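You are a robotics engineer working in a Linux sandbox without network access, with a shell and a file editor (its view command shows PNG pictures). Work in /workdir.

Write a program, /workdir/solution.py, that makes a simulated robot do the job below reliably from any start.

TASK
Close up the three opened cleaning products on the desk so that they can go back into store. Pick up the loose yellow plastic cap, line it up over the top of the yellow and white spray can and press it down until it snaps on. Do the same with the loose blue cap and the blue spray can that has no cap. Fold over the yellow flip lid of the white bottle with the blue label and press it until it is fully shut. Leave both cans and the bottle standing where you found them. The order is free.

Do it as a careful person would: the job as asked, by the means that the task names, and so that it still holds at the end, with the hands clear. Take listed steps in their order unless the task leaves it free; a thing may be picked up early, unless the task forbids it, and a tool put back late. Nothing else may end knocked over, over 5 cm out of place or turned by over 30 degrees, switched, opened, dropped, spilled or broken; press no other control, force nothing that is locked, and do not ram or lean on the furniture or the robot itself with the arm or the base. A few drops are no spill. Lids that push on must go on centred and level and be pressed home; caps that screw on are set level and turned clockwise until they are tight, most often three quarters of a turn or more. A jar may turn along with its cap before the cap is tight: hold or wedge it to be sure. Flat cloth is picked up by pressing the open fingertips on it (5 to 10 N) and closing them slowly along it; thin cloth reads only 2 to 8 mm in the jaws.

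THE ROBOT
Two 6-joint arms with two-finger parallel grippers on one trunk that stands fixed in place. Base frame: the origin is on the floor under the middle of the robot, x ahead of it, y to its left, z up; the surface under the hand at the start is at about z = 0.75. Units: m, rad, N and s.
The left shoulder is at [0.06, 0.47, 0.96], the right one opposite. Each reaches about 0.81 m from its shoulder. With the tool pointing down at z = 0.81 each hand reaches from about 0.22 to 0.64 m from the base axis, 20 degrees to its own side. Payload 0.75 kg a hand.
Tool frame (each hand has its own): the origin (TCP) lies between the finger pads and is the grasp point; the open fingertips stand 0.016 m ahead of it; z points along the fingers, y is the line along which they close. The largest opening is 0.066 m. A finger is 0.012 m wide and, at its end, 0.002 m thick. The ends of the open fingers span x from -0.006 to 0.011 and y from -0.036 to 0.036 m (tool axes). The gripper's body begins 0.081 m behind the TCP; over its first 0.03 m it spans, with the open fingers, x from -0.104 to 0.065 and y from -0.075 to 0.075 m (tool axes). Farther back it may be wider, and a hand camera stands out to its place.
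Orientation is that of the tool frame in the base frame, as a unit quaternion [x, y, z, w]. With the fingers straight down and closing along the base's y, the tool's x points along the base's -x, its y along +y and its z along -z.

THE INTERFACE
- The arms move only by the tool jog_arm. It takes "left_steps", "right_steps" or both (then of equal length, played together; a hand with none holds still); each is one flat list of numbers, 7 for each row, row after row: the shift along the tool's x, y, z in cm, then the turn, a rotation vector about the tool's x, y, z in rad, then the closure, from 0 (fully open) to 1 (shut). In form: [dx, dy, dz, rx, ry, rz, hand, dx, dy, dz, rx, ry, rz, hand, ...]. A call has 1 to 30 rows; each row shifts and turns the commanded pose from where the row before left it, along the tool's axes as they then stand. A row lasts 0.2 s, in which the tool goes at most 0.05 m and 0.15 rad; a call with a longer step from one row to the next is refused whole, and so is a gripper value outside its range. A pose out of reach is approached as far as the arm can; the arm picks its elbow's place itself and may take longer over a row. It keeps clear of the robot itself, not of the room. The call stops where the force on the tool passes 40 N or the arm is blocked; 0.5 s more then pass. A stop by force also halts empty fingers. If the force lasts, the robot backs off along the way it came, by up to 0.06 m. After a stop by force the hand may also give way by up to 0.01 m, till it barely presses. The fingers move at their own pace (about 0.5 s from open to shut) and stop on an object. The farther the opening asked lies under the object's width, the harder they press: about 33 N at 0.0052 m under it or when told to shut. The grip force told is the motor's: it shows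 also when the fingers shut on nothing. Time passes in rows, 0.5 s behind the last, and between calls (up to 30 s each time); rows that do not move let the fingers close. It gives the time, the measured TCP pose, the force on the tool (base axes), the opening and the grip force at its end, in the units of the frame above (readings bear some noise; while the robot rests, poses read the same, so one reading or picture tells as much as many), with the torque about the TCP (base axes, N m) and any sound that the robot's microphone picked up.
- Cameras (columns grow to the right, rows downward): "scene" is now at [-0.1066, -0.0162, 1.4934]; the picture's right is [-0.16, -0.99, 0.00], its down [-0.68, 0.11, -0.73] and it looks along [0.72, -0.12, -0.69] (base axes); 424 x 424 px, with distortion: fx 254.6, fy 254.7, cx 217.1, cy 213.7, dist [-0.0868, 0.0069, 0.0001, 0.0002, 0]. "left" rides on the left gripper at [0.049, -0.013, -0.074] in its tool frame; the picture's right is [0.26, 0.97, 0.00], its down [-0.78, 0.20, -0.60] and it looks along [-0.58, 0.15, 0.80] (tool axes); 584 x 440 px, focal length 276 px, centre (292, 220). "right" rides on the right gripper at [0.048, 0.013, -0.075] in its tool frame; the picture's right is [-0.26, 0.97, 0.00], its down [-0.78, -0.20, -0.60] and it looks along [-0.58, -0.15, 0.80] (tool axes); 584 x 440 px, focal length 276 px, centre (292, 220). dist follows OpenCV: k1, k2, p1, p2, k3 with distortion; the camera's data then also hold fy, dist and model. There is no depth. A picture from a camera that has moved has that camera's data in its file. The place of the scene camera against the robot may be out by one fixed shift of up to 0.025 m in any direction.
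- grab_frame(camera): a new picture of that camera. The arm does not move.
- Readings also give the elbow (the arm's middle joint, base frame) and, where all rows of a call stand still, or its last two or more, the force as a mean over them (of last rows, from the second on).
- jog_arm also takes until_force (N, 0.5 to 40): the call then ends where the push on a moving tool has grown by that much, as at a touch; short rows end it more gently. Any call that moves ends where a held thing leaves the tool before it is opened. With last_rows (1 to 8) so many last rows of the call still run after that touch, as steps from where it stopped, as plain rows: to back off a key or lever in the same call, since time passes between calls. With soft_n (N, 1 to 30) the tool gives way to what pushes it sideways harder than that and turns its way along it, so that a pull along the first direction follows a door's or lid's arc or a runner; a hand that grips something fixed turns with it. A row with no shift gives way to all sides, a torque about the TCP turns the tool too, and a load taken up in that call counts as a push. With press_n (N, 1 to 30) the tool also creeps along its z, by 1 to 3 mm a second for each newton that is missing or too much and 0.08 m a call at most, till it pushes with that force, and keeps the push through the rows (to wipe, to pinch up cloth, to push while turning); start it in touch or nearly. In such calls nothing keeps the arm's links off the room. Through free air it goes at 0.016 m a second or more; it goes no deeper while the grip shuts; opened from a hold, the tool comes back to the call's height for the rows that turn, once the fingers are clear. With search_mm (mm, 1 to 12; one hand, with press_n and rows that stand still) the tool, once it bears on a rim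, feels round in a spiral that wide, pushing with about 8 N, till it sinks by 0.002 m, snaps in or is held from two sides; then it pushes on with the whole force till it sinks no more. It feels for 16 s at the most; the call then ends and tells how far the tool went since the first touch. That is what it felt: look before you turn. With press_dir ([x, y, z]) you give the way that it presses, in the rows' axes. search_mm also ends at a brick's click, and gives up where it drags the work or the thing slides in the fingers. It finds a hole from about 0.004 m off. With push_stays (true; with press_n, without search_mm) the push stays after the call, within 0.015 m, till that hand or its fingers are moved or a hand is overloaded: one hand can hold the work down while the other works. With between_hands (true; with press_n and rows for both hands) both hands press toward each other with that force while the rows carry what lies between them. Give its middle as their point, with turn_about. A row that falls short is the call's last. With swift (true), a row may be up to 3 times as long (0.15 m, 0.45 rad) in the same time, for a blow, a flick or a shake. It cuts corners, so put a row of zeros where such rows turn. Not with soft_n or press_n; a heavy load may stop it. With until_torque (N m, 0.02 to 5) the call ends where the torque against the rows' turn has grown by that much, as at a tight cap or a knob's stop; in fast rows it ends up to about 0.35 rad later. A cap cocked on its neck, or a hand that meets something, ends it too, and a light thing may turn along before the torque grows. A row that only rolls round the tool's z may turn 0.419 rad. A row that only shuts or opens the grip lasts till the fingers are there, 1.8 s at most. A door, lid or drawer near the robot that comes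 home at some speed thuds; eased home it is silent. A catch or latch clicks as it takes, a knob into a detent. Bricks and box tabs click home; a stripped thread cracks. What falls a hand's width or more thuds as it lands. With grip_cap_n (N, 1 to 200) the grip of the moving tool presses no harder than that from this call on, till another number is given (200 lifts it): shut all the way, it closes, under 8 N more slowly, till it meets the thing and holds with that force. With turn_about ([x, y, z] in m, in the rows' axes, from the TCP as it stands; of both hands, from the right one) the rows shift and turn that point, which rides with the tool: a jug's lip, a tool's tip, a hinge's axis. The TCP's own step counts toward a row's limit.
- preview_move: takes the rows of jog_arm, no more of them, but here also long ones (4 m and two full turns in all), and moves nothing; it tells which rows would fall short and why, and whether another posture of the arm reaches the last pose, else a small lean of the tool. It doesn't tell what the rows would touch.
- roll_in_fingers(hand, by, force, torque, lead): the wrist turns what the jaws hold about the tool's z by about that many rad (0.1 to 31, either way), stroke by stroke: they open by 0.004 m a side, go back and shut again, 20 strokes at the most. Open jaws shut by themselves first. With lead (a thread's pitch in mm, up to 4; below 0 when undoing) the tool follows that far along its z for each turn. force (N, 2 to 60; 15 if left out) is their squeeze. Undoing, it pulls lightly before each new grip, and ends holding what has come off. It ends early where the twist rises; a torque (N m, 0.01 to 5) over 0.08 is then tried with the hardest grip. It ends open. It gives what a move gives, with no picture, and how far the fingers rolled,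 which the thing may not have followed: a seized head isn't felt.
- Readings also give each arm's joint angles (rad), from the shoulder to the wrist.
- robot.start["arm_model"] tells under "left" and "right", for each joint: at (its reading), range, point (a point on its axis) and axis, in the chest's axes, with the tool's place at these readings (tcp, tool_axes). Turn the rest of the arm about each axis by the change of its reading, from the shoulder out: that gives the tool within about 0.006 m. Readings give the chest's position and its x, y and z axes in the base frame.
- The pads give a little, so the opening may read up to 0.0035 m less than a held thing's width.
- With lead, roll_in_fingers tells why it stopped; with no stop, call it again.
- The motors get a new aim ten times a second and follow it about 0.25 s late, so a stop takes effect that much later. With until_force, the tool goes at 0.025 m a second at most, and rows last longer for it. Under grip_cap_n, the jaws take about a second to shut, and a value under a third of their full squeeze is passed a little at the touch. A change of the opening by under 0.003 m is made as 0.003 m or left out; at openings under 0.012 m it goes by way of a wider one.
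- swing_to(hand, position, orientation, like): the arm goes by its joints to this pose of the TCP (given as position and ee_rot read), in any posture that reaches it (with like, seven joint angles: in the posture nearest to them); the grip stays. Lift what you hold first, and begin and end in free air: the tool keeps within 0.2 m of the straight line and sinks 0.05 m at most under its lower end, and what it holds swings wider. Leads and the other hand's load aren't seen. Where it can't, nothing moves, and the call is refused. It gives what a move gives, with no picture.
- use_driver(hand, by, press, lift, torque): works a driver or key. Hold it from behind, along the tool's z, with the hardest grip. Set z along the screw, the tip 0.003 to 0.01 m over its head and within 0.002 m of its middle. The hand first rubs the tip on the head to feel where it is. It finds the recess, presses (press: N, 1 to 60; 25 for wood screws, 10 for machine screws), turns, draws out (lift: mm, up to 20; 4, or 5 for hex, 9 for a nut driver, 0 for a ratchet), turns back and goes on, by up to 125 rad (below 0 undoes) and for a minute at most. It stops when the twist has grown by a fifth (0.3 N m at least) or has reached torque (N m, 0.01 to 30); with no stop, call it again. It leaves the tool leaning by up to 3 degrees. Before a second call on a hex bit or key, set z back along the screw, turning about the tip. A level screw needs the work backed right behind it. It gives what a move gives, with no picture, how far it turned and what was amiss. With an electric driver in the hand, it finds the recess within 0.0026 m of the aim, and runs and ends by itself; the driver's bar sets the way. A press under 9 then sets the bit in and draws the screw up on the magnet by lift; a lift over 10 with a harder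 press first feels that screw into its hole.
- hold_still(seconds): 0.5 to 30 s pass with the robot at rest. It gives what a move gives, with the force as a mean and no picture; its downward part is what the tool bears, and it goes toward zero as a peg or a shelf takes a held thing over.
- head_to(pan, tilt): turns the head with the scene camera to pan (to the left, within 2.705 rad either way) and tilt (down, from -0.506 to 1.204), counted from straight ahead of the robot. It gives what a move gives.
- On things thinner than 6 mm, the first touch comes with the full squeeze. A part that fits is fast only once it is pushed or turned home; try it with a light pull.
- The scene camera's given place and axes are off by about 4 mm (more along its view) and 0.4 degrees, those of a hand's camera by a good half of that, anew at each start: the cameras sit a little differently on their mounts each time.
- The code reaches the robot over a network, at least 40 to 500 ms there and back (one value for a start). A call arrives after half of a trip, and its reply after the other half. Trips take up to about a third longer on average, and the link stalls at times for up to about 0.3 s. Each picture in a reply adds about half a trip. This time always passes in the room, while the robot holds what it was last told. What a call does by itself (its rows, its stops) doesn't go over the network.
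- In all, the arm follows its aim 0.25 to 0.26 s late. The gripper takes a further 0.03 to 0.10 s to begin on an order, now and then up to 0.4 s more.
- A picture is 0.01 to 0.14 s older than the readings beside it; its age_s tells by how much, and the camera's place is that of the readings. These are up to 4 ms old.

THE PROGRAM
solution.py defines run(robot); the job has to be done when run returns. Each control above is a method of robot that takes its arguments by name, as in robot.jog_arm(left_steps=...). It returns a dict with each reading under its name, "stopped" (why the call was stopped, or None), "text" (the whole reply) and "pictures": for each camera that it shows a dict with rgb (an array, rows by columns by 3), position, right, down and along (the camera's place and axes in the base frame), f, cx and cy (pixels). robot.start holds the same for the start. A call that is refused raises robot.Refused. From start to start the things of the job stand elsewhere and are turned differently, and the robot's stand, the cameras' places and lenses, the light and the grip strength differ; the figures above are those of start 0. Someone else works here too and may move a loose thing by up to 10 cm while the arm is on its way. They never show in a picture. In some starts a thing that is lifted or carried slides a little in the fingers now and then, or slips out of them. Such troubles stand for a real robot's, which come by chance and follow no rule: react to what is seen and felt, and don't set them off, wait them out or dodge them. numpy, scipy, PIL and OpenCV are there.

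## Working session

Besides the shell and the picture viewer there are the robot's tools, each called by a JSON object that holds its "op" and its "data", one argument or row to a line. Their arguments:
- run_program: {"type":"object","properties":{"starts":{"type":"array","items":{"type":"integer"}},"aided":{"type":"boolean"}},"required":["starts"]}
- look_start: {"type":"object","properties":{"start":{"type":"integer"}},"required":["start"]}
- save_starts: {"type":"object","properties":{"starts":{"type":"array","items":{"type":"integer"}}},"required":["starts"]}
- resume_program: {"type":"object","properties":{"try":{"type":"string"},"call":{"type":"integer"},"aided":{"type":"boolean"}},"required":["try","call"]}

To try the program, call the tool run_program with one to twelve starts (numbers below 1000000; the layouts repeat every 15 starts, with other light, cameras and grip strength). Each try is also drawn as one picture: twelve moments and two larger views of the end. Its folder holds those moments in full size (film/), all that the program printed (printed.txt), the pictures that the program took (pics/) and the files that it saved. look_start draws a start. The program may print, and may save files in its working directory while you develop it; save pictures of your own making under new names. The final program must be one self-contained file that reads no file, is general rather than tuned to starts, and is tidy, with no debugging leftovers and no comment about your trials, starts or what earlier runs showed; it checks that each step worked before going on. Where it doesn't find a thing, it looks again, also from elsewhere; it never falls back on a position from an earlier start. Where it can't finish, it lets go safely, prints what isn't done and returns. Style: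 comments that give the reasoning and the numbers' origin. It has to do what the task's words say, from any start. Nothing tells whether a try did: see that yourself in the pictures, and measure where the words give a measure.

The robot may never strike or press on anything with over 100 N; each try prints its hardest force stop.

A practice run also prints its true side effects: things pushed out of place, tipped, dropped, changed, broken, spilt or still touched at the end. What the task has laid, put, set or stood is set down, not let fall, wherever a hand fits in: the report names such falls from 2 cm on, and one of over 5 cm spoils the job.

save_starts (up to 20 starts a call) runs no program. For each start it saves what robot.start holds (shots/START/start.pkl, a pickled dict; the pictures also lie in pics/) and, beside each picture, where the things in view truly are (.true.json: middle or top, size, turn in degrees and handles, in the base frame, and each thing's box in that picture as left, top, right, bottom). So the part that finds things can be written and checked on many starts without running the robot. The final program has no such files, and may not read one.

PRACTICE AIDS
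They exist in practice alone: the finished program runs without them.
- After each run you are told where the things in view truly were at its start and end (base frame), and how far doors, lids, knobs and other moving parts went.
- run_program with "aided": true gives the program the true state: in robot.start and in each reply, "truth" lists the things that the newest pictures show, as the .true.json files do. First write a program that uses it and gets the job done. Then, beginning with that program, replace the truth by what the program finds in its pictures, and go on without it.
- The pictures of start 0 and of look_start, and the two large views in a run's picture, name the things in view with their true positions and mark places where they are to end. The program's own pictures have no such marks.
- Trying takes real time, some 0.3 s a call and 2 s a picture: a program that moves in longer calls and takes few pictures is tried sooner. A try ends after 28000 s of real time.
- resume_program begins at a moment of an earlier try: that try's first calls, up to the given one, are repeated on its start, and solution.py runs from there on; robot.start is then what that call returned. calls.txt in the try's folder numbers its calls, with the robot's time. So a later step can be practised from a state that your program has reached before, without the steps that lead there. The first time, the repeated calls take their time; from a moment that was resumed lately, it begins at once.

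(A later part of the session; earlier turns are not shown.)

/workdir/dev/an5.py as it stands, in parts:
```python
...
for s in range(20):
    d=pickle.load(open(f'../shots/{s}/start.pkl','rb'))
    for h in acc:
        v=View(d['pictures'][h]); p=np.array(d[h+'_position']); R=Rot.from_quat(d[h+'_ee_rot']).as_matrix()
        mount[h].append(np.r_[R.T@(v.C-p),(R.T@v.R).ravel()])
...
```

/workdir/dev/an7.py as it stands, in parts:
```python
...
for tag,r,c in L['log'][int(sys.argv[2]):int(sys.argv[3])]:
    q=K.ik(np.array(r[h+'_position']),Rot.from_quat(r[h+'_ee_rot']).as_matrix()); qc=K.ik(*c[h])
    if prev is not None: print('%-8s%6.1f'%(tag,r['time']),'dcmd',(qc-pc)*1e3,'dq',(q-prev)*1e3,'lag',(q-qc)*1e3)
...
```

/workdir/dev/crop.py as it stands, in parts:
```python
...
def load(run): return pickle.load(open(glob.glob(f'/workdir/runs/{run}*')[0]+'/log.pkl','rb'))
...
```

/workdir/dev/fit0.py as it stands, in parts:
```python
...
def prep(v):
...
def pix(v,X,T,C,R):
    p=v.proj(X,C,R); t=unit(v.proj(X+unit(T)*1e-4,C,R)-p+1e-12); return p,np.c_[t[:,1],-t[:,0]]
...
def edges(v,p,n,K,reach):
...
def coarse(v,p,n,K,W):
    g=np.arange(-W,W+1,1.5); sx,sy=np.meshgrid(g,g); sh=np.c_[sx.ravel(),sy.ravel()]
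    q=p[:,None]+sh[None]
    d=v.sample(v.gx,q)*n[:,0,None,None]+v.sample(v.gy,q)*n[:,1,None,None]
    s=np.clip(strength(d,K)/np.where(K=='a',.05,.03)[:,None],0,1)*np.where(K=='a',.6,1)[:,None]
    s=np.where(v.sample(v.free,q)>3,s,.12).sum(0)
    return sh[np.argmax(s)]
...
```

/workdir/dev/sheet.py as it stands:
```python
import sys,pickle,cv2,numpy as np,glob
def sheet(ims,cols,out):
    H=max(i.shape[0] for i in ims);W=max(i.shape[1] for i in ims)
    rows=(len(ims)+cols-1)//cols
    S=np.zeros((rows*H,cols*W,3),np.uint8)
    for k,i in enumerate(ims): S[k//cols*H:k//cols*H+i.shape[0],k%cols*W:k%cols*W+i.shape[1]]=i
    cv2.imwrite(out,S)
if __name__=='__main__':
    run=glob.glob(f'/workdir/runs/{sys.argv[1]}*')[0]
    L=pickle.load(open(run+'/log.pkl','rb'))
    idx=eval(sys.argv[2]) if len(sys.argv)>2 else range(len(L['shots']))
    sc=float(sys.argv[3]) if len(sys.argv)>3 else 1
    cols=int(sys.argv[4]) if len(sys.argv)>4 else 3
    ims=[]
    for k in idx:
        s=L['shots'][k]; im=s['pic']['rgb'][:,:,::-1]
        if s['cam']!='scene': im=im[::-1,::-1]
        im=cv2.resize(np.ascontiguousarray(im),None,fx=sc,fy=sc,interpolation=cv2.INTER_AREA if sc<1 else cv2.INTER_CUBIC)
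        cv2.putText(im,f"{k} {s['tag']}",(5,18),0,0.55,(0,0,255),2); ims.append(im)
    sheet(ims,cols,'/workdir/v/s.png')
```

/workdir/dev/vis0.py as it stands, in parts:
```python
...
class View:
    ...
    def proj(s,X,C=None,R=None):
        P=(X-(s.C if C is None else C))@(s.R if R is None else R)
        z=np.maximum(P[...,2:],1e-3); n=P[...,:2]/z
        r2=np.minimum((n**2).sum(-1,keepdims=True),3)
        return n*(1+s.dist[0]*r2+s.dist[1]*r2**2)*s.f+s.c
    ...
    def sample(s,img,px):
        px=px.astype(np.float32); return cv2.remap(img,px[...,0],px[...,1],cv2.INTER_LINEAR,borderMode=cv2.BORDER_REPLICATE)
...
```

```bash
cd /workdir; head -22 runs/009_start0/printed.txt; python3 dev/sheet.py 009 "[0,1,2,3,4,5,6,9]" 0.75 4
```

```text
        lid 110.0 [0.41, 0.08, 0.957] [0.39, 0.08, 0.853] 0
45 t 15.6 true [26.1  1.7 11.9] lag [  4.    1.8 -10.1] F [18.6, -14.9, 2.7] w 0.0 26.0 {}
        lid 91.7 [0.411, 0.08, 0.957] [0.39, 0.08, 0.853] 0
58 t 16.3 true [20.   0.9 14.2] lag [  3.3   1.  -12.2] F [18.5, -15.3, 3.4] w 0.0 26.2 {}
        lid 85.8 [0.41, 0.08, 0.957] [0.39, 0.08, 0.853] 0
71 t 17.1 true [13.8  0.5 17.4] lag [  3.4   0.6 -11.9] F [19.5, -15.8, 3.7] w 0.0 26.1 {}
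        lid 76.5 [0.41, 0.08, 0.957] [0.39, 0.08, 0.853] 0
84 t 17.9 true [ 6.2  0.5 19.3] lag [  2.7   0.6 -11.6] F [18.7, -15.3, 3.5] w 0.0 25.5 {}
        lid 61.9 [0.41, 0.08, 0.957] [0.39, 0.08, 0.853] 0
97 t 18.7 true [-1.1  0.8 19.8] lag [  2.5   0.9 -11. ] F [17.9, -15.2, 3.6] w 0.0 26.1 {}
        lid 27.1 [0.41, 0.08, 0.957] [0.39, 0.08, 0.853] 0
110 t 19.4 true [-8.5  1.2 18.4] lag [  1.9   1.3 -10.7] F [17.1, -14.8, 3.3] w 0.0 25.8 {}
        lid 7.5 [0.41, 0.08, 0.957] [0.39, 0.08, 0.853] 0
123 t 20.3 true [-14.    1.5  17.3] lag [ 2.7  1.5 -8.8] F [17.3, -13.3, 3.8] w 0.0 25.7 {'heard': 'click'}
        lid -0.0 [0.409, 0.08, 0.957] [0.39, 0.08, 0.853] 0
136 t 21.1 true [-18.6   1.   17.5] lag [ 3.6  0.9 -4. ] F [15.4, -12.1, 6.9] w 0.0 25.2 {}
        lid -0.0 [0.405, 0.079, 0.957] [0.388, 0.08, 0.853] 1
149 t 21.8 true [-22.6   1.3  17.8] lag [4.  1.3 1.8] F [13.8, -11.3, 9.5] w 0.0 25.9 {}
        lid -0.0 [0.402, 0.079, 0.958] [0.386, 0.08, 0.853] 2
press t 22.9 true [-22.5   1.   17.8] lag [4.1 0.9 3.8] F [13.1, -9.8, 9.4] w 0.0 25.9 {}
        lid -0.0 [0.402, 0.079, 0.958] [0.386, 0.079, 0.853] 2
press t 23.7 true [-22.6   1.   17.8] lag [4.  0.9 5.8] F [12.5, -9.6, 11.3] w 0.0 26.2 {}
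```

View /workdir/v/s.png

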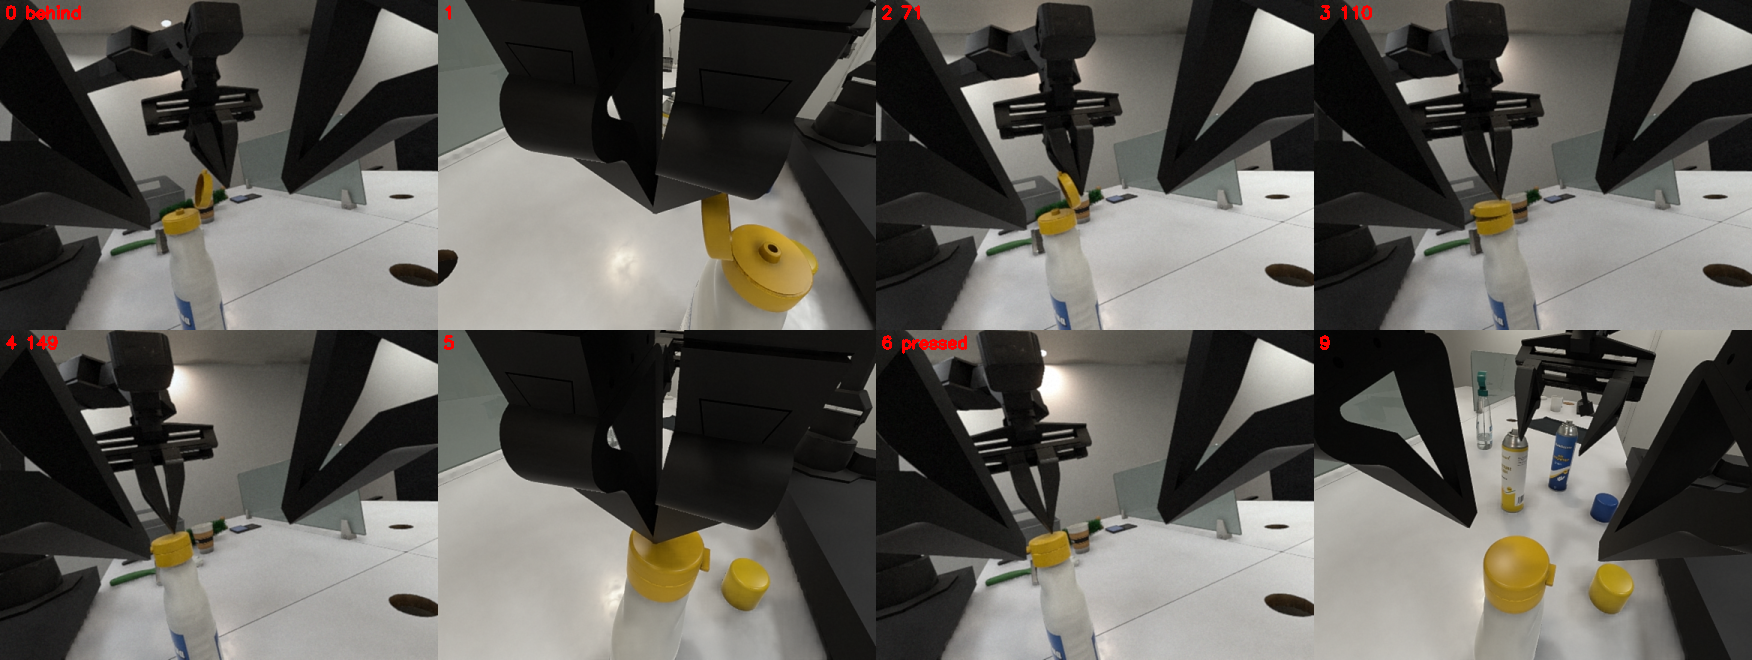

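```bash
cd /workdir/dev; cat > an8.py <<'E'
from fit0 import *
from scipy.optimize import least_squares
np.set_printoptions(linewidth=200,suppress=True,precision=2)
def fingers(g):
    xa,xb,zt,yi,yo,a1,a2,b1,b2=g; X=[];T=[]; u=np.linspace(.12,.88,8)[:,None]; k=np.linspace(.002,.022,12)[:,None]
    for s in (-1,1):
        A=np.array([xa,s*yi,zt]);B=np.array([xb,s*yi,zt]);B2=np.array([xb,s*yo,zt]); d1=np.array([a1,s*a2,-1]); d2=np.array([b1,s*b2,-1])
        X+=[A+u*(B-A),A+k*d1,B2+k*d2]; T+=[np.tile((B-A)*s,(8,1)),np.tile(-d1*s,(12,1)),np.tile(d2*s,(12,1))]
    return np.concatenate(X),np.concatenate(T)
g=np.array([-.003,.008,.016,.034,.035,-.42,.05,.25,.35]); D=[]
for s in range(20):
    d=pickle.load(open(f'../shots/{s}/start.pkl','rb'))
    for h in ('left','right'):
        v=prep(View(d['pictures'][h])); v.free[:]=99; p=np.array(d[h+'_position']); R=Rot.from_quat(d[h+'_ee_rot']).as_matrix()
        v.C=R.T@(v.C-p); v.R=R.T@v.R; D.append(dict(v=v,t=np.zeros(3),s=s,h=h))
for it,reach in enumerate([0,10,6,4,3,2]):
    X,T=fingers(g); K=np.array(['a']*len(X))
    for d in D:
        v=d['v']; p,n=pix(v,X,T,v.C+d['t'],v.R); d['n']=n
        if reach: d['q'],d['w']=edges(v,p,n,K,reach)
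        else: d['q'],d['w']=p+coarse(v,p,n,K,15),np.ones(len(p))
    def res(x):
        X,T=fingers(x[:9]); t=x[9:].reshape(-1,3)
        return np.r_[np.concatenate([((d['v'].proj(X,d['v'].C+t[i],d['v'].R)-d['q'])*d['n']).sum(1)*d['w'] for i,d in enumerate(D)]),t.mean(0)*1e5,(x[5:9]-[-.42,.05,.25,.35])*3]
    x=least_squares(res,np.r_[g,np.concatenate([d['t'] for d in D])],loss='soft_l1',f_scale=.5,x_scale=np.r_[[.001]*5,[.05]*4,[.001]*120],max_nfev=12).x
    if reach: g=x[:9]
    for i,d in enumerate(D): d['t']=x[9+3*i:12+3*i]
    print(g[:5]*1e3,g[5:],np.median(np.abs(res(x))))
print('normal check (dark inside if >0):',np.mean(np.sign(D[0]['v'].sample(D[0]['v'].L,(D[0]['q']+3*D[0]['n'])[:,None])-D[0]['v'].sample(D[0]['v'].L,(D[0]['q']-3*D[0]['n'])[:,None]))))
for d in D:
    if d['s'] in (0,2,11,7): print(d['s'],d['h'],d['t']*1e3)
print(np.std([d['t'] for d in D],0)*1e3)
E
python3 an8.py
```

```text
[-3.  8. 16. 34. 35.] [-0.42  0.05  0.25  0.35] 0.1917679085963282
[-1.43  7.87 17.07 33.29 36.28] [-0.36  0.1   0.21  0.4 ] 0.19163870606424657
[-1.57  8.18 16.78 33.16 35.46] [-0.35  0.09  0.21  0.42] 0.1264309851418469
[-34.85 -18.46  78.69  55.61  59.4 ] [-0.35  0.09  0.21  0.42] 0.12047318170598581
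[-31.05 -15.49  71.6   53.06  56.92] [-0.34  0.09  0.21  0.42] 0.10755141333179008
[-30.12 -14.72  69.85  52.43  56.19] [-0.35  0.09  0.21  0.42] 0.11186787325055886
normal check (dark inside if >0): 1.0
0 left [ 1.39 -6.21 -9.22]
0 right [-0.4   7.31  3.99]
2 left [ 3.39 -8.36 -2.11]
2 right [ 4.74  7.2  -0.74]
7 left [  0.29 -12.25  -4.07]
7 right [-0.62  4.97 -3.2 ]
11 left [ 7.09 -7.62 -9.22]
11 right [ 2.29 11.89  0.38]
[3.55 7.46 4.51]
```

```bash
cd /workdir; ls; ls dev runs; cat dev/kin2.py; cat dev/vis0.py
```

```text
dev
pics
runs
shots
solution.py
start0
tab.py
v
dev:
P.pkl
__pycache__
an1.py
an2.py
an3.py
an4.py
an5.py
an6.py
an7.py
an8.py
crop.py
err.pkl
fit0.py
fit1.py
kin.py
kin2.py
lib0.py
lib1.py
sheet.py
t1.py
vis0.py

runs:
002_start0
003_start0
004_start0
004_start11
004_start2
005_start0
006_start0
007_start0
008_start0
009_start0
import numpy as np
from scipy.spatial.transform import Rotation as Rot
def rz(a): c,s=np.cos(a),np.sin(a); return np.array([[c,-s,0],[s,c,0],[0,0,1.]])
def ry(a): c,s=np.cos(a),np.sin(a); return np.array([[c,0,s],[0,1.,0],[-s,0,c]])
JOINTS=[0,1,3,4,5,6]
class Chain:
    def __init__(s,m,chest):
        pt=np.array(m['point'])+chest; s.sign=np.sign(m['axis'][0][2]); s.S=pt[1]
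        up=pt[3]-pt[1]; s.L1=np.linalg.norm(up); s.L2=np.linalg.norm(pt[5]-pt[3]); s.L3=np.linalg.norm(np.array(m['tcp'])+chest-pt[5])
        az=s.sign*m['at'][0]
        s.crank=np.arctan2(up[0]*np.cos(az)+up[1]*np.sin(az),up[2])-m['at'][1]; s.range=np.array(m['range'])[JOINTS]
    def fk(s,q):
        A=rz(s.sign*q[0]); e=s.S+A@ry(q[1]+s.crank)[:,2]*s.L1; B=A@ry(q[1]+q[2]); w=e+B[:,2]*s.L2
        R=B@rz(s.sign*q[3])@ry(q[4])@rz(s.sign*q[5]); return w+R[:,2]*s.L3,R
    def ik(s,p,R,near=None):
        w=p-R[:,2]*s.L3-s.S; r=np.hypot(w[0],w[1]); d=np.hypot(r,w[2]); az=np.arctan2(w[1],w[0])
        c=(d*d-s.L1**2-s.L2**2)/(2*s.L1*s.L2)
        if abs(c)>1: return None
        bend=np.arccos(c); a=np.arctan2(r,w[2])-np.arctan2(s.L2*np.sin(bend),s.L1+s.L2*c)
        M=(rz(az)@ry(a+bend)).T@R
        q=np.array([s.sign*az,a-s.crank,bend+s.crank,s.sign*np.arctan2(M[1,2],M[0,2]),np.arccos(np.clip(M[2,2],-1,1)),s.sign*np.arctan2(M[2,1],-M[2,0])])
        return q
import numpy as np, cv2
from scipy.spatial.transform import Rotation as Rot
def unit(v): return v/np.linalg.norm(v,axis=-1,keepdims=True)
def rot(v): return Rot.from_rotvec(v).as_matrix()
class View:
    def __init__(s,pic):
        s.rgb=pic['rgb']; s.h,s.w=s.rgb.shape[:2]
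        s.C=np.array(pic['position'],float)
        u,_,vt=np.linalg.svd(np.c_[pic['right'],pic['down'],pic['along']]); s.R=u@vt
        s.f=np.array([pic['f'],pic.get('fy',pic['f'])]); s.c=np.array([pic['cx'],pic['cy']])-0.5
        s.dist=np.array(pic.get('dist',np.zeros(5)),float)
        im=s.rgb.astype(np.float32)
        sm=cv2.GaussianBlur(im,(0,0),1.5); L=sm.mean(2)
        sel=(L>np.percentile(L,60))&(sm.max(2)<250)
        w=np.median(sm[sel],axis=0); im=im/w; s.im=im
        r,g,b=im[...,0],im[...,1],im[...,2]; s.L=(r+g+b)/3
        s.yb=((r+g)/2-b)
        s.ch=np.dstack([s.L,s.yb,(r-g)])
    def proj(s,X,C=None,R=None):
        P=(X-(s.C if C is None else C))@(s.R if R is None else R)
        z=np.maximum(P[...,2:],1e-3); n=P[...,:2]/z
        r2=np.minimum((n**2).sum(-1,keepdims=True),3)
        return n*(1+s.dist[0]*r2+s.dist[1]*r2**2)*s.f+s.c
    def ray(s,px):
        d=(np.asarray(px,float)-s.c)/s.f; n=d
        for i in range(8):
            r2=(n**2).sum(-1,keepdims=True); n=d/(1+s.dist[0]*r2+s.dist[1]*r2**2)
        return unit(np.concatenate([n,np.ones_like(n[...,:1])],-1)@s.R.T)
    def sample(s,img,px):
        px=px.astype(np.float32); return cv2.remap(img,px[...,0],px[...,1],cv2.INTER_LINEAR,borderMode=cv2.BORDER_REPLICATE)
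PHI=np.linspace(0,2*np.pi,72,endpoint=False)
def ringpts(prof):
    return np.concatenate([np.c_[r*np.cos(PHI),r*np.sin(PHI),np.full(len(PHI),z)] for r,z in prof])
def hull(prof,eye,n):
    "outline of a convex solid of revolution seen from eye (object axes): points, tangents"
    X=ringpts(prof); a=unit(unit(X-eye).mean(0)); e1=unit(np.cross(a,[0.01,0.02,1])); e2=np.cross(a,e1)
    P=X-eye; d=np.maximum(P@a,1e-4); uv=np.c_[P@e1,P@e2]/d[:,None]
    i=cv2.convexHull((uv*1000).astype(np.float32),returnPoints=False)[:,0]; i=np.r_[i,i[0]]
    s=np.r_[0,np.cumsum(np.linalg.norm(np.diff(unit(P[i]),axis=0),axis=1))]
    t=(np.arange(n)+.5)/n*s[-1]
    at=lambda t:np.stack([np.interp(t%s[-1],s,X[i,k]) for k in range(3)],1)
    h=s[-1]/200
    return at(t),at(t+h)-at(t-h)
def arc(r,z,eye,n,full=False):
    pc=np.arctan2(eye[1],eye[0]); rho=np.hypot(eye[0],eye[1])
    half=np.pi if full else np.arccos(min(1,r/rho))*0.92
    ph=pc+((np.arange(n)+.5)/n*2-1)*half
    return np.c_[r*np.cos(ph),r*np.sin(ph),np.full(n,z)],np.c_[-np.sin(ph),np.cos(ph),0*ph]*1e-3
def hides(prof,eye,X):
    "which points X lie inside the outline of the solid"
    Q=ringpts(prof); a=unit(unit(Q-eye).mean(0)); e1=unit(np.cross(a,[0.01,0.02,1])); e2=np.cross(a,e1)
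    f=lambda P:(np.c_[P@e1,P@e2]/np.maximum(P@a,1e-4)[:,None]*1000).astype(np.float32)
    H=cv2.convexHull(f(Q-eye))
    return np.array([cv2.pointPolygonTest(H,(float(u),float(v)),False)>0 for u,v in f(X-eye)])
```

```bash
cd /workdir; cat dev/fit0.py; cat dev/lib0.py; cat dev/lib1.py; cat solution.py
```

```text
from vis0 import *; from crop import *
from scipy import ndimage as ndi
P0=dict(rc=.0285,zs=.160,r1=.0270,r2=.0240,r3=.0195,rr=.017,zr=.183,rb=.008,zb=.195,zl=.156,zl2=.148,z0=0.002,
        rcap=.0285,hcap=.047,rtop=.026,ztop=.052,rcol=.0195,zc0=.192,zc1=.205,rcupin=.013,zcupin=.184)
def parts(name,P):
    "list of (type, geometry, kind, n)"
    if 'can' in name:
        body=[(P['rc'],P['z0']),(P['rc'],P['zs']),(P['r1'],.166),(P['r2'],.173),(P['r3'],.179),(P['rr'],P['zr'])]
        col='y' if 'polish' in name else 'b'
        out=[('hull',body,'any',110),('arc',(P['rc'],P['zl']),col+'dn',24)]
        if col=='y': out.append(('arc',(P['rc'],P['zl2']),'yup',24))
        return out
    if name.startswith('lid'): return [('hull',[(P['rcap'],0),(P['rcap'],P['hcap']),(P['rtop'],P['ztop'])],name[-1],60)]
    if name=='cream cleaner': return [('hull',[(P['rcol'],P['zc0']),(P['rcol'],P['zc1'])],'y',50)]
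    return []
def prep(v):
    mx=cv2.GaussianBlur(v.im.max(2),(0,0),1); 
    dark=(mx<0.25)&(np.abs(cv2.GaussianBlur(v.yb,(0,0),1))<0.05)
    dark=cv2.morphologyEx(dark.astype(np.uint8),cv2.MORPH_OPEN,np.ones((5,5),np.uint8))
    lab,n=ndi.label(dark); ids=np.unique(np.r_[lab[0],lab[-1],lab[:,0],lab[:,-1]]); m=np.isin(lab,ids[ids>0])
    m[:2]=m[-2:]=True; m[:,:2]=m[:,-2:]=True
    v.free=cv2.distanceTransform((~m).astype(np.uint8),cv2.DIST_L2,3)
    sm=cv2.GaussianBlur(v.ch,(0,0),1.2)
    v.gx=cv2.Sobel(sm,cv2.CV_32F,1,0)/8; v.gy=cv2.Sobel(sm,cv2.CV_32F,0,1)/8
    return v
def model(objs,P,C):
    X=[];T=[];K=[];O=[]
    for j,(name,o) in enumerate(objs):
        for ty,g,kind,n in parts(name,P):
            if ty=='hull': x,t=hull(g,C-o,n)
            else:
                x,t=arc(g[0],g[1],C-o,n)
                if kind.endswith('up'): t=-t
            X.append(x+o);T.append(t);K+=[kind[0]]*len(x);O+=[j]*len(x)
    return np.concatenate(X),np.concatenate(T),np.array(K),np.array(O)
def pix(v,X,T,C,R):
    p=v.proj(X,C,R); t=unit(v.proj(X+unit(T)*1e-4,C,R)-p+1e-12); return p,np.c_[t[:,1],-t[:,0]]
def strength(d,K):
    "d: ...x3 derivative along the outward normal"
    a=np.sqrt(d[...,0]**2+d[...,1]**2+d[...,2]**2)
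    k=K.reshape((-1,)+(1,)*(a.ndim-1))
    return np.where(k=='y',-d[...,1],np.where(k=='b',d[...,1],a))
def edges(v,p,n,K,reach):
    t=np.arange(-reach-1,reach+1.01,.5); tg=np.c_[-n[:,1],n[:,0]]
    pr=sum(v.sample(v.ch,p[:,None]+t[None,:,None]*n[:,None]+o*tg[:,None]) for o in(-1.5,0,1.5))/3
    d=(pr[:,4:]-pr[:,:-4])/2; t=t[2:-2]; s=np.maximum(strength(d,K),0)
    peak=np.zeros_like(s,bool); peak[:,1:-1]=(s[:,1:-1]>=s[:,:-2])&(s[:,1:-1]>s[:,2:])
    i=np.argmax(peak*np.sqrt(s)*np.exp(-.5*(t/(reach*.8))**2),1); r=np.arange(len(p)); i=np.clip(i,1,len(t)-2)
    a,b,c=s[r,i-1],s[r,i],s[r,i+1]
    off=t[i]+np.clip(.25*(a-c)/np.minimum(a-2*b+c,-1e-9),-.25,.25)
    q=p+off[:,None]*n
    w=np.clip((b-.008)/.03,0,1)*peak[r,i]*(v.sample(v.free,q[:,None])[:,0]>3)*(v.sample(v.free,p[:,None])[:,0]>2)
    return q,w
def coarse(v,p,n,K,W):
    g=np.arange(-W,W+1,1.5); sx,sy=np.meshgrid(g,g); sh=np.c_[sx.ravel(),sy.ravel()]
    q=p[:,None]+sh[None]
    d=v.sample(v.gx,q)*n[:,0,None,None]+v.sample(v.gy,q)*n[:,1,None,None]
    s=np.clip(strength(d,K)/np.where(K=='a',.05,.03)[:,None],0,1)*np.where(K=='a',.6,1)[:,None]
    s=np.where(v.sample(v.free,q)>3,s,.12).sum(0)
    return sh[np.argmax(s)]
def objects(truth):
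    out=[]; lids=sorted([t for t in truth if t['name']=='lid'],key=lambda t:-t['centre'][1])
    for t in truth:
        if 'can' in t['name'] or t['name']=='cream cleaner': out.append((t['name'],np.r_[t['centre'][:2],.75]))
    for t,c in zip(lids,'yb'): out.append(('lid'+c,np.r_[t['centre'][:2],.75]))
    return out
def visible(v,objs,P,X,O,C,R):
    p=v.proj(X,C,R); ok=((X-C)@R[:,2]>.03)&(p>-30).all(1)&(p<[v.w+30,v.h+30]).all(1)
    for j,(name,o) in enumerate(objs):
        occ=[parts(name,P)[0][1]]
        if name=='cream cleaner': occ=[[(.04,0),(.04,.16),(.02,.205)],[(.035,.205),(.035,.25)]]
        if (o+[0,0,.1]-C)@R[:,2]<.03: continue
        far=np.linalg.norm((X-C)[:,:2],axis=1)>np.linalg.norm((o-C)[:2])
        sel=(O!=j)&far&ok
        if sel.any():
            for g in occ: ok[np.flatnonzero(sel)[hides(g,C-o,X[sel]-o)]]=False
    return ok
def campose(v,objs,P,C=None,R=None):
    first=C is None
    if first: C,R=v.C.copy(),v.R.copy()
    for it,reach in enumerate([0,8,8,6,5,4,3,3,2.5,2.5] if first else [3,2.5,2.5]):
        X,T,K,O=model(objs,P,C); ok=visible(v,objs,P,X,O,C,R); X,T,K,O=X[ok],T[ok],K[ok],O[ok]
        p,n=pix(v,X,T,C,R)
        if reach==0:
            q=p.copy()
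            sh=coarse(v,p,n,K,36)
            for j in set(O): 
                m=O==j; q[m]+=sh+coarse(v,p[m]+sh,n[m],K[m],14)
            w=(v.sample(v.free,q[:,None])[:,0]>3)*1.; sc=3
        else: q,w=edges(v,p,n,K,reach); sc=reach/4
        for k in range(4):
            f=lambda x:((v.proj(X,C+x[:3],rot(x[3:])@R)-q)*n).sum(1)
            r=f(np.zeros(6)); J=np.stack([(f(e*1e-5)-r)/1e-5 for e in np.eye(6)],1)
            W=w/(1+(r/sc)**2)
            pr=np.r_[[1/.01]*3,[1/.06]*3]**2*sc**2*4; x0=np.r_[C-v.C,Rot.from_matrix(R@v.R.T).as_rotvec()]
            H=J.T@(W[:,None]*J)+np.diag(pr); x=-np.linalg.solve(H,J.T@(W*r)+pr*x0)
            C=C+x[:3];R=rot(x[3:])@R
    return dict(C=C,R=R,X=X,q=q,n=n,w=w,r=r,K=K,O=O,ok=ok,cov=np.linalg.inv(H))
def draw(v,F,sc=1):
    im=cv2.resize(v.rgb[:,:,::-1],None,fx=sc,fy=sc,interpolation=cv2.INTER_CUBIC)
    for p,w,r in zip((v.proj(F['X'],F['C'],F['R'])+.5)*sc-.5,F['w'],F['r']):
        cv2.circle(im,(int(round(p[0])),int(round(p[1]))),int(sc>1),(0,255,0) if w>.3 and abs(r)<1 else (0,0,255),-1)
    return np.ascontiguousarray(im[::-1,::-1])
if __name__=='__main__':
    L=load('004_start0');S=L['shots']; objs=objects(L['start']['truth']); ims=[]
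    for k in [0,1,2,3,10,11,20,41,44]:
        v=prep(View(S[k]['pic'])); F=campose(v,objs,P0)
        print(k,np.round(1000*(F['C']-v.C),1),np.round(np.degrees(Rot.from_matrix(F['R']@v.R.T).as_rotvec()),2),np.round(np.sqrt(np.diag(F['cov']))*1000,1))
        ims.append(draw(v,F))
    sheet(ims,3,'/workdir/v/s.png')
import numpy as np, pickle
from scipy.spatial.transform import Rotation as Rot
DOWN=np.diag([-1.,1,-1])
def pose_R(yaw,pitch=0.):
    "fingers down, camera looking towards yaw; pitch swings fingers forward"
    return Rot.from_euler('z',yaw).as_matrix()@Rot.from_euler('y',-pitch).as_matrix()@DOWN
class Bot:
    def __init__(s,robot):
        s.robot=robot; s.r=robot.start; s.log=[]; s.shots=[]
        s.cmd={h:list(s.pose(h)) for h in ('left','right')}
        s.grip={h:0. if s.r[h+'_grip_width']>0.064 else 1. for h in ('left','right')}
        s.truth=robot.start.get('truth')
    def pose(s,h):
        return np.array(s.r[h+'_position']),Rot.from_quat(s.r[h+'_ee_rot']).as_matrix()
    def take(s,r,tag=''):
        if 'time' in r: s.r=r
        if r.get('truth'): s.truth=r['truth']
        s.log.append((tag,{k:v for k,v in r.items() if k!='pictures'},{h:(s.cmd[h][0].copy(),s.cmd[h][1].copy()) for h in s.cmd}))
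        if r.get('stopped'): print('STOP',tag,r['stopped'])
        return r
    def rows(s,h,p,R,step=0.03,turn=0.1,grip=None):
        p0,R0=s.cmd[h]; rv=Rot.from_matrix(R0.T@R).as_rotvec()
        n=max(1,int(np.ceil(max(np.linalg.norm(p-p0)/step,np.linalg.norm(rv)/turn))))
        out=[];Rc=R0
        for i in range(n):
            out.append(list(100*Rc.T@(p-p0)/n)+list(rv/n)+[s.grip[h] if grip is None else grip])
            Rc=Rc@Rot.from_rotvec(rv/n).as_matrix()
        return out
    def go(s,h,p,R=None,step=0.03,turn=0.1,**kw):
        p=np.array(p,float); R=s.cmd[h][1] if R is None else R
        rows=s.rows(h,p,R,step,turn)
        s.cmd[h]=[p,R]
        for i in range(0,len(rows),30):
            r=s.take(s.robot.jog_arm(**{h+'_steps':[float(x) for row in rows[i:i+30] for x in row]},**kw),'go '+h)
            if r['stopped']:
                s.cmd[h]=list(s.pose(h)); break
        return r
    def settle(s,h,p,R,tol=0.0007,n=5):
        for i in range(n):
            pm,Rm=s.pose(h); e=np.array(p)-pm; er=Rot.from_matrix(R@Rm.T).as_rotvec()
            if np.linalg.norm(e)<tol and np.linalg.norm(er)<0.01: break
            if np.linalg.norm(e)>0.03: print('far',e); break
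            s.go(h,s.cmd[h][0]+e,Rot.from_rotvec(er).as_matrix()@s.cmd[h][1])
    def hand(s,h,g,n=2,**kw):
        s.grip[h]=g
        return s.take(s.robot.jog_arm(**{h+'_steps':[0,0,0,0,0,0,g]*n},**kw),'grip '+h)
    def shot(s,cam,tag=''):
        r=s.robot.grab_frame(camera=cam); pic=r['pictures'][cam]
        if r.get('truth'): s.truth=r['truth']
        s.shots.append(dict(tag=tag,cam=cam,pic=pic,r={k:v for k,v in s.r.items() if k!='pictures'},truth=r.get('truth')))
        return pic
    def show(s,h,tag=''):
        p,R=s.pose(h); print(tag,'t',s.r['time'],'p',p,'err mm',np.round(1000*(p-s.cmd[h][0]),1),'deg',np.round(np.degrees(Rot.from_matrix(R@s.cmd[h][1].T).as_rotvec()),1),'F',s.r[h+'_force'],'w',s.r[h+'_grip_width'],s.r[h+'_grip_force'],'q',s.r[h+'_joint angles'],[ (k,v) for k,v in s.r.items() if 'sound' in k or 'hear' in k])
    def save(s):
        pickle.dump(dict(log=s.log,shots=s.shots,start=s.robot.start),open('log.pkl','wb'))
from lib0 import *
from kin2 import *
CAL0=dict(right=(np.radians([1.4,-0.4,0.3,-2.6,-0.6,4.95]),np.array([0.4,1.4,5.0])*1e-3),left=(np.radians([-.32,-.41,.45,1.48,-1.25,-.25]),np.array([1.2,-.4,-6.7])*1e-3))
class Bot1(Bot):
    def __init__(s,robot,cal=CAL0,model=None):
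        super().__init__(robot); s.cal=cal
        model=model or robot.start['arm_model']
        s.K={h:Chain(model[h],np.array([0,0,.96])) for h in cal}
    def toread(s,h,p,R):
        dq,t=s.cal[h]; q=s.K[h].ik(np.array(p)-R@t,R); return s.K[h].fk(q-dq)
    def true(s,h):
        dq,t=s.cal[h]; p,R=s.K[h].fk(s.K[h].ik(*s.pose(h))+dq); return p+R@t,R
    def to(s,h,p,R,fine=False,**kw):
        pr,Rr=s.toread(h,p,R); r=s.go(h,pr,Rr,**kw)
        if fine: s.settle(h,pr,Rr)
        return r
    def by(s,h,d,**kw): return s.go(h,s.cmd[h][0]+d,**kw)
    def tell(s,h,tag,ref=0):
        p,R=s.true(h); extra={k:v for k,v in s.r.items() if k not in s.robot.start and 'allow' not in k and 'mean' not in k}
        print(tag,'t',s.r['time'],'true',np.round((p-ref)*1000,1),'lag',np.round(1000*(s.pose(h)[0]-s.cmd[h][0]),1),'F',s.r[h+'_force'],'w',s.r[h+'_grip_width'],s.r[h+'_grip_force'],extra)
    def things(s,*names):
        for t in s.truth:
            if any(n in t['name'] for n in names): print('     ',t['name'],t['centre'],'tilt',t.get('tilt'),t.get('now'),t.get('foot_top_z'))
import sys; sys.path.insert(0,'/workdir/dev')
from lib1 import *
np.set_printoptions(suppress=True)
def run(robot):
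    b=Bot1(robot); h='left'
    def lid():
        T={t['name']:t for t in b.truth}
        print('        lid',T['cream cleaner flip lid']['now'],T['cream cleaner flip lid']['pivot'],T['cream cleaner']['centre'],T['cream cleaner']['tilt'])
    try:
        piv=np.array([0.41,0.08,0.957]); R=pose_R(np.radians(-90),np.radians(20))
        def tip(p,**kw): return b.to(h,p-R@[0.002,0,0.016],R,**kw)
        b.to('right',[0.3,-0.2,1.1],pose_R(1.2,0.4))
        b.to('right',[0.39,-0.06,1.0],pose_R(1.4,0.9))
        b.hand(h,1.)
        tip(piv+[0.0,0,0.09]); tip(piv+[0.045,0,0.07]); 
        tip(piv+[0.04,0,0.02],fine=True); b.shot('right','behind'); b.shot(h); lid()
        for a in range(45,161,13):
            d=np.array([np.cos(np.radians(a)),0,np.sin(np.radians(a))])*0.031
            tip(piv+d); b.tell(h,str(a),piv-R@[0.002,0,0.016]); 
            if a in (71,110,149): b.shot('right',str(a))
            lid()
        b.shot(h)
        for i in range(12):
            b.by(h,[0,0,-0.002]); b.tell(h,'press',piv-R@[0.002,0,0.016]); lid()
            if b.r.get('heard'): break
        b.shot('right','pressed'); b.shot(h)
        b.by(h,[0,0,0.05]); b.shot('right','end'); b.hand(h,0.); b.shot(h); lid()
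    finally:
        b.save()
```

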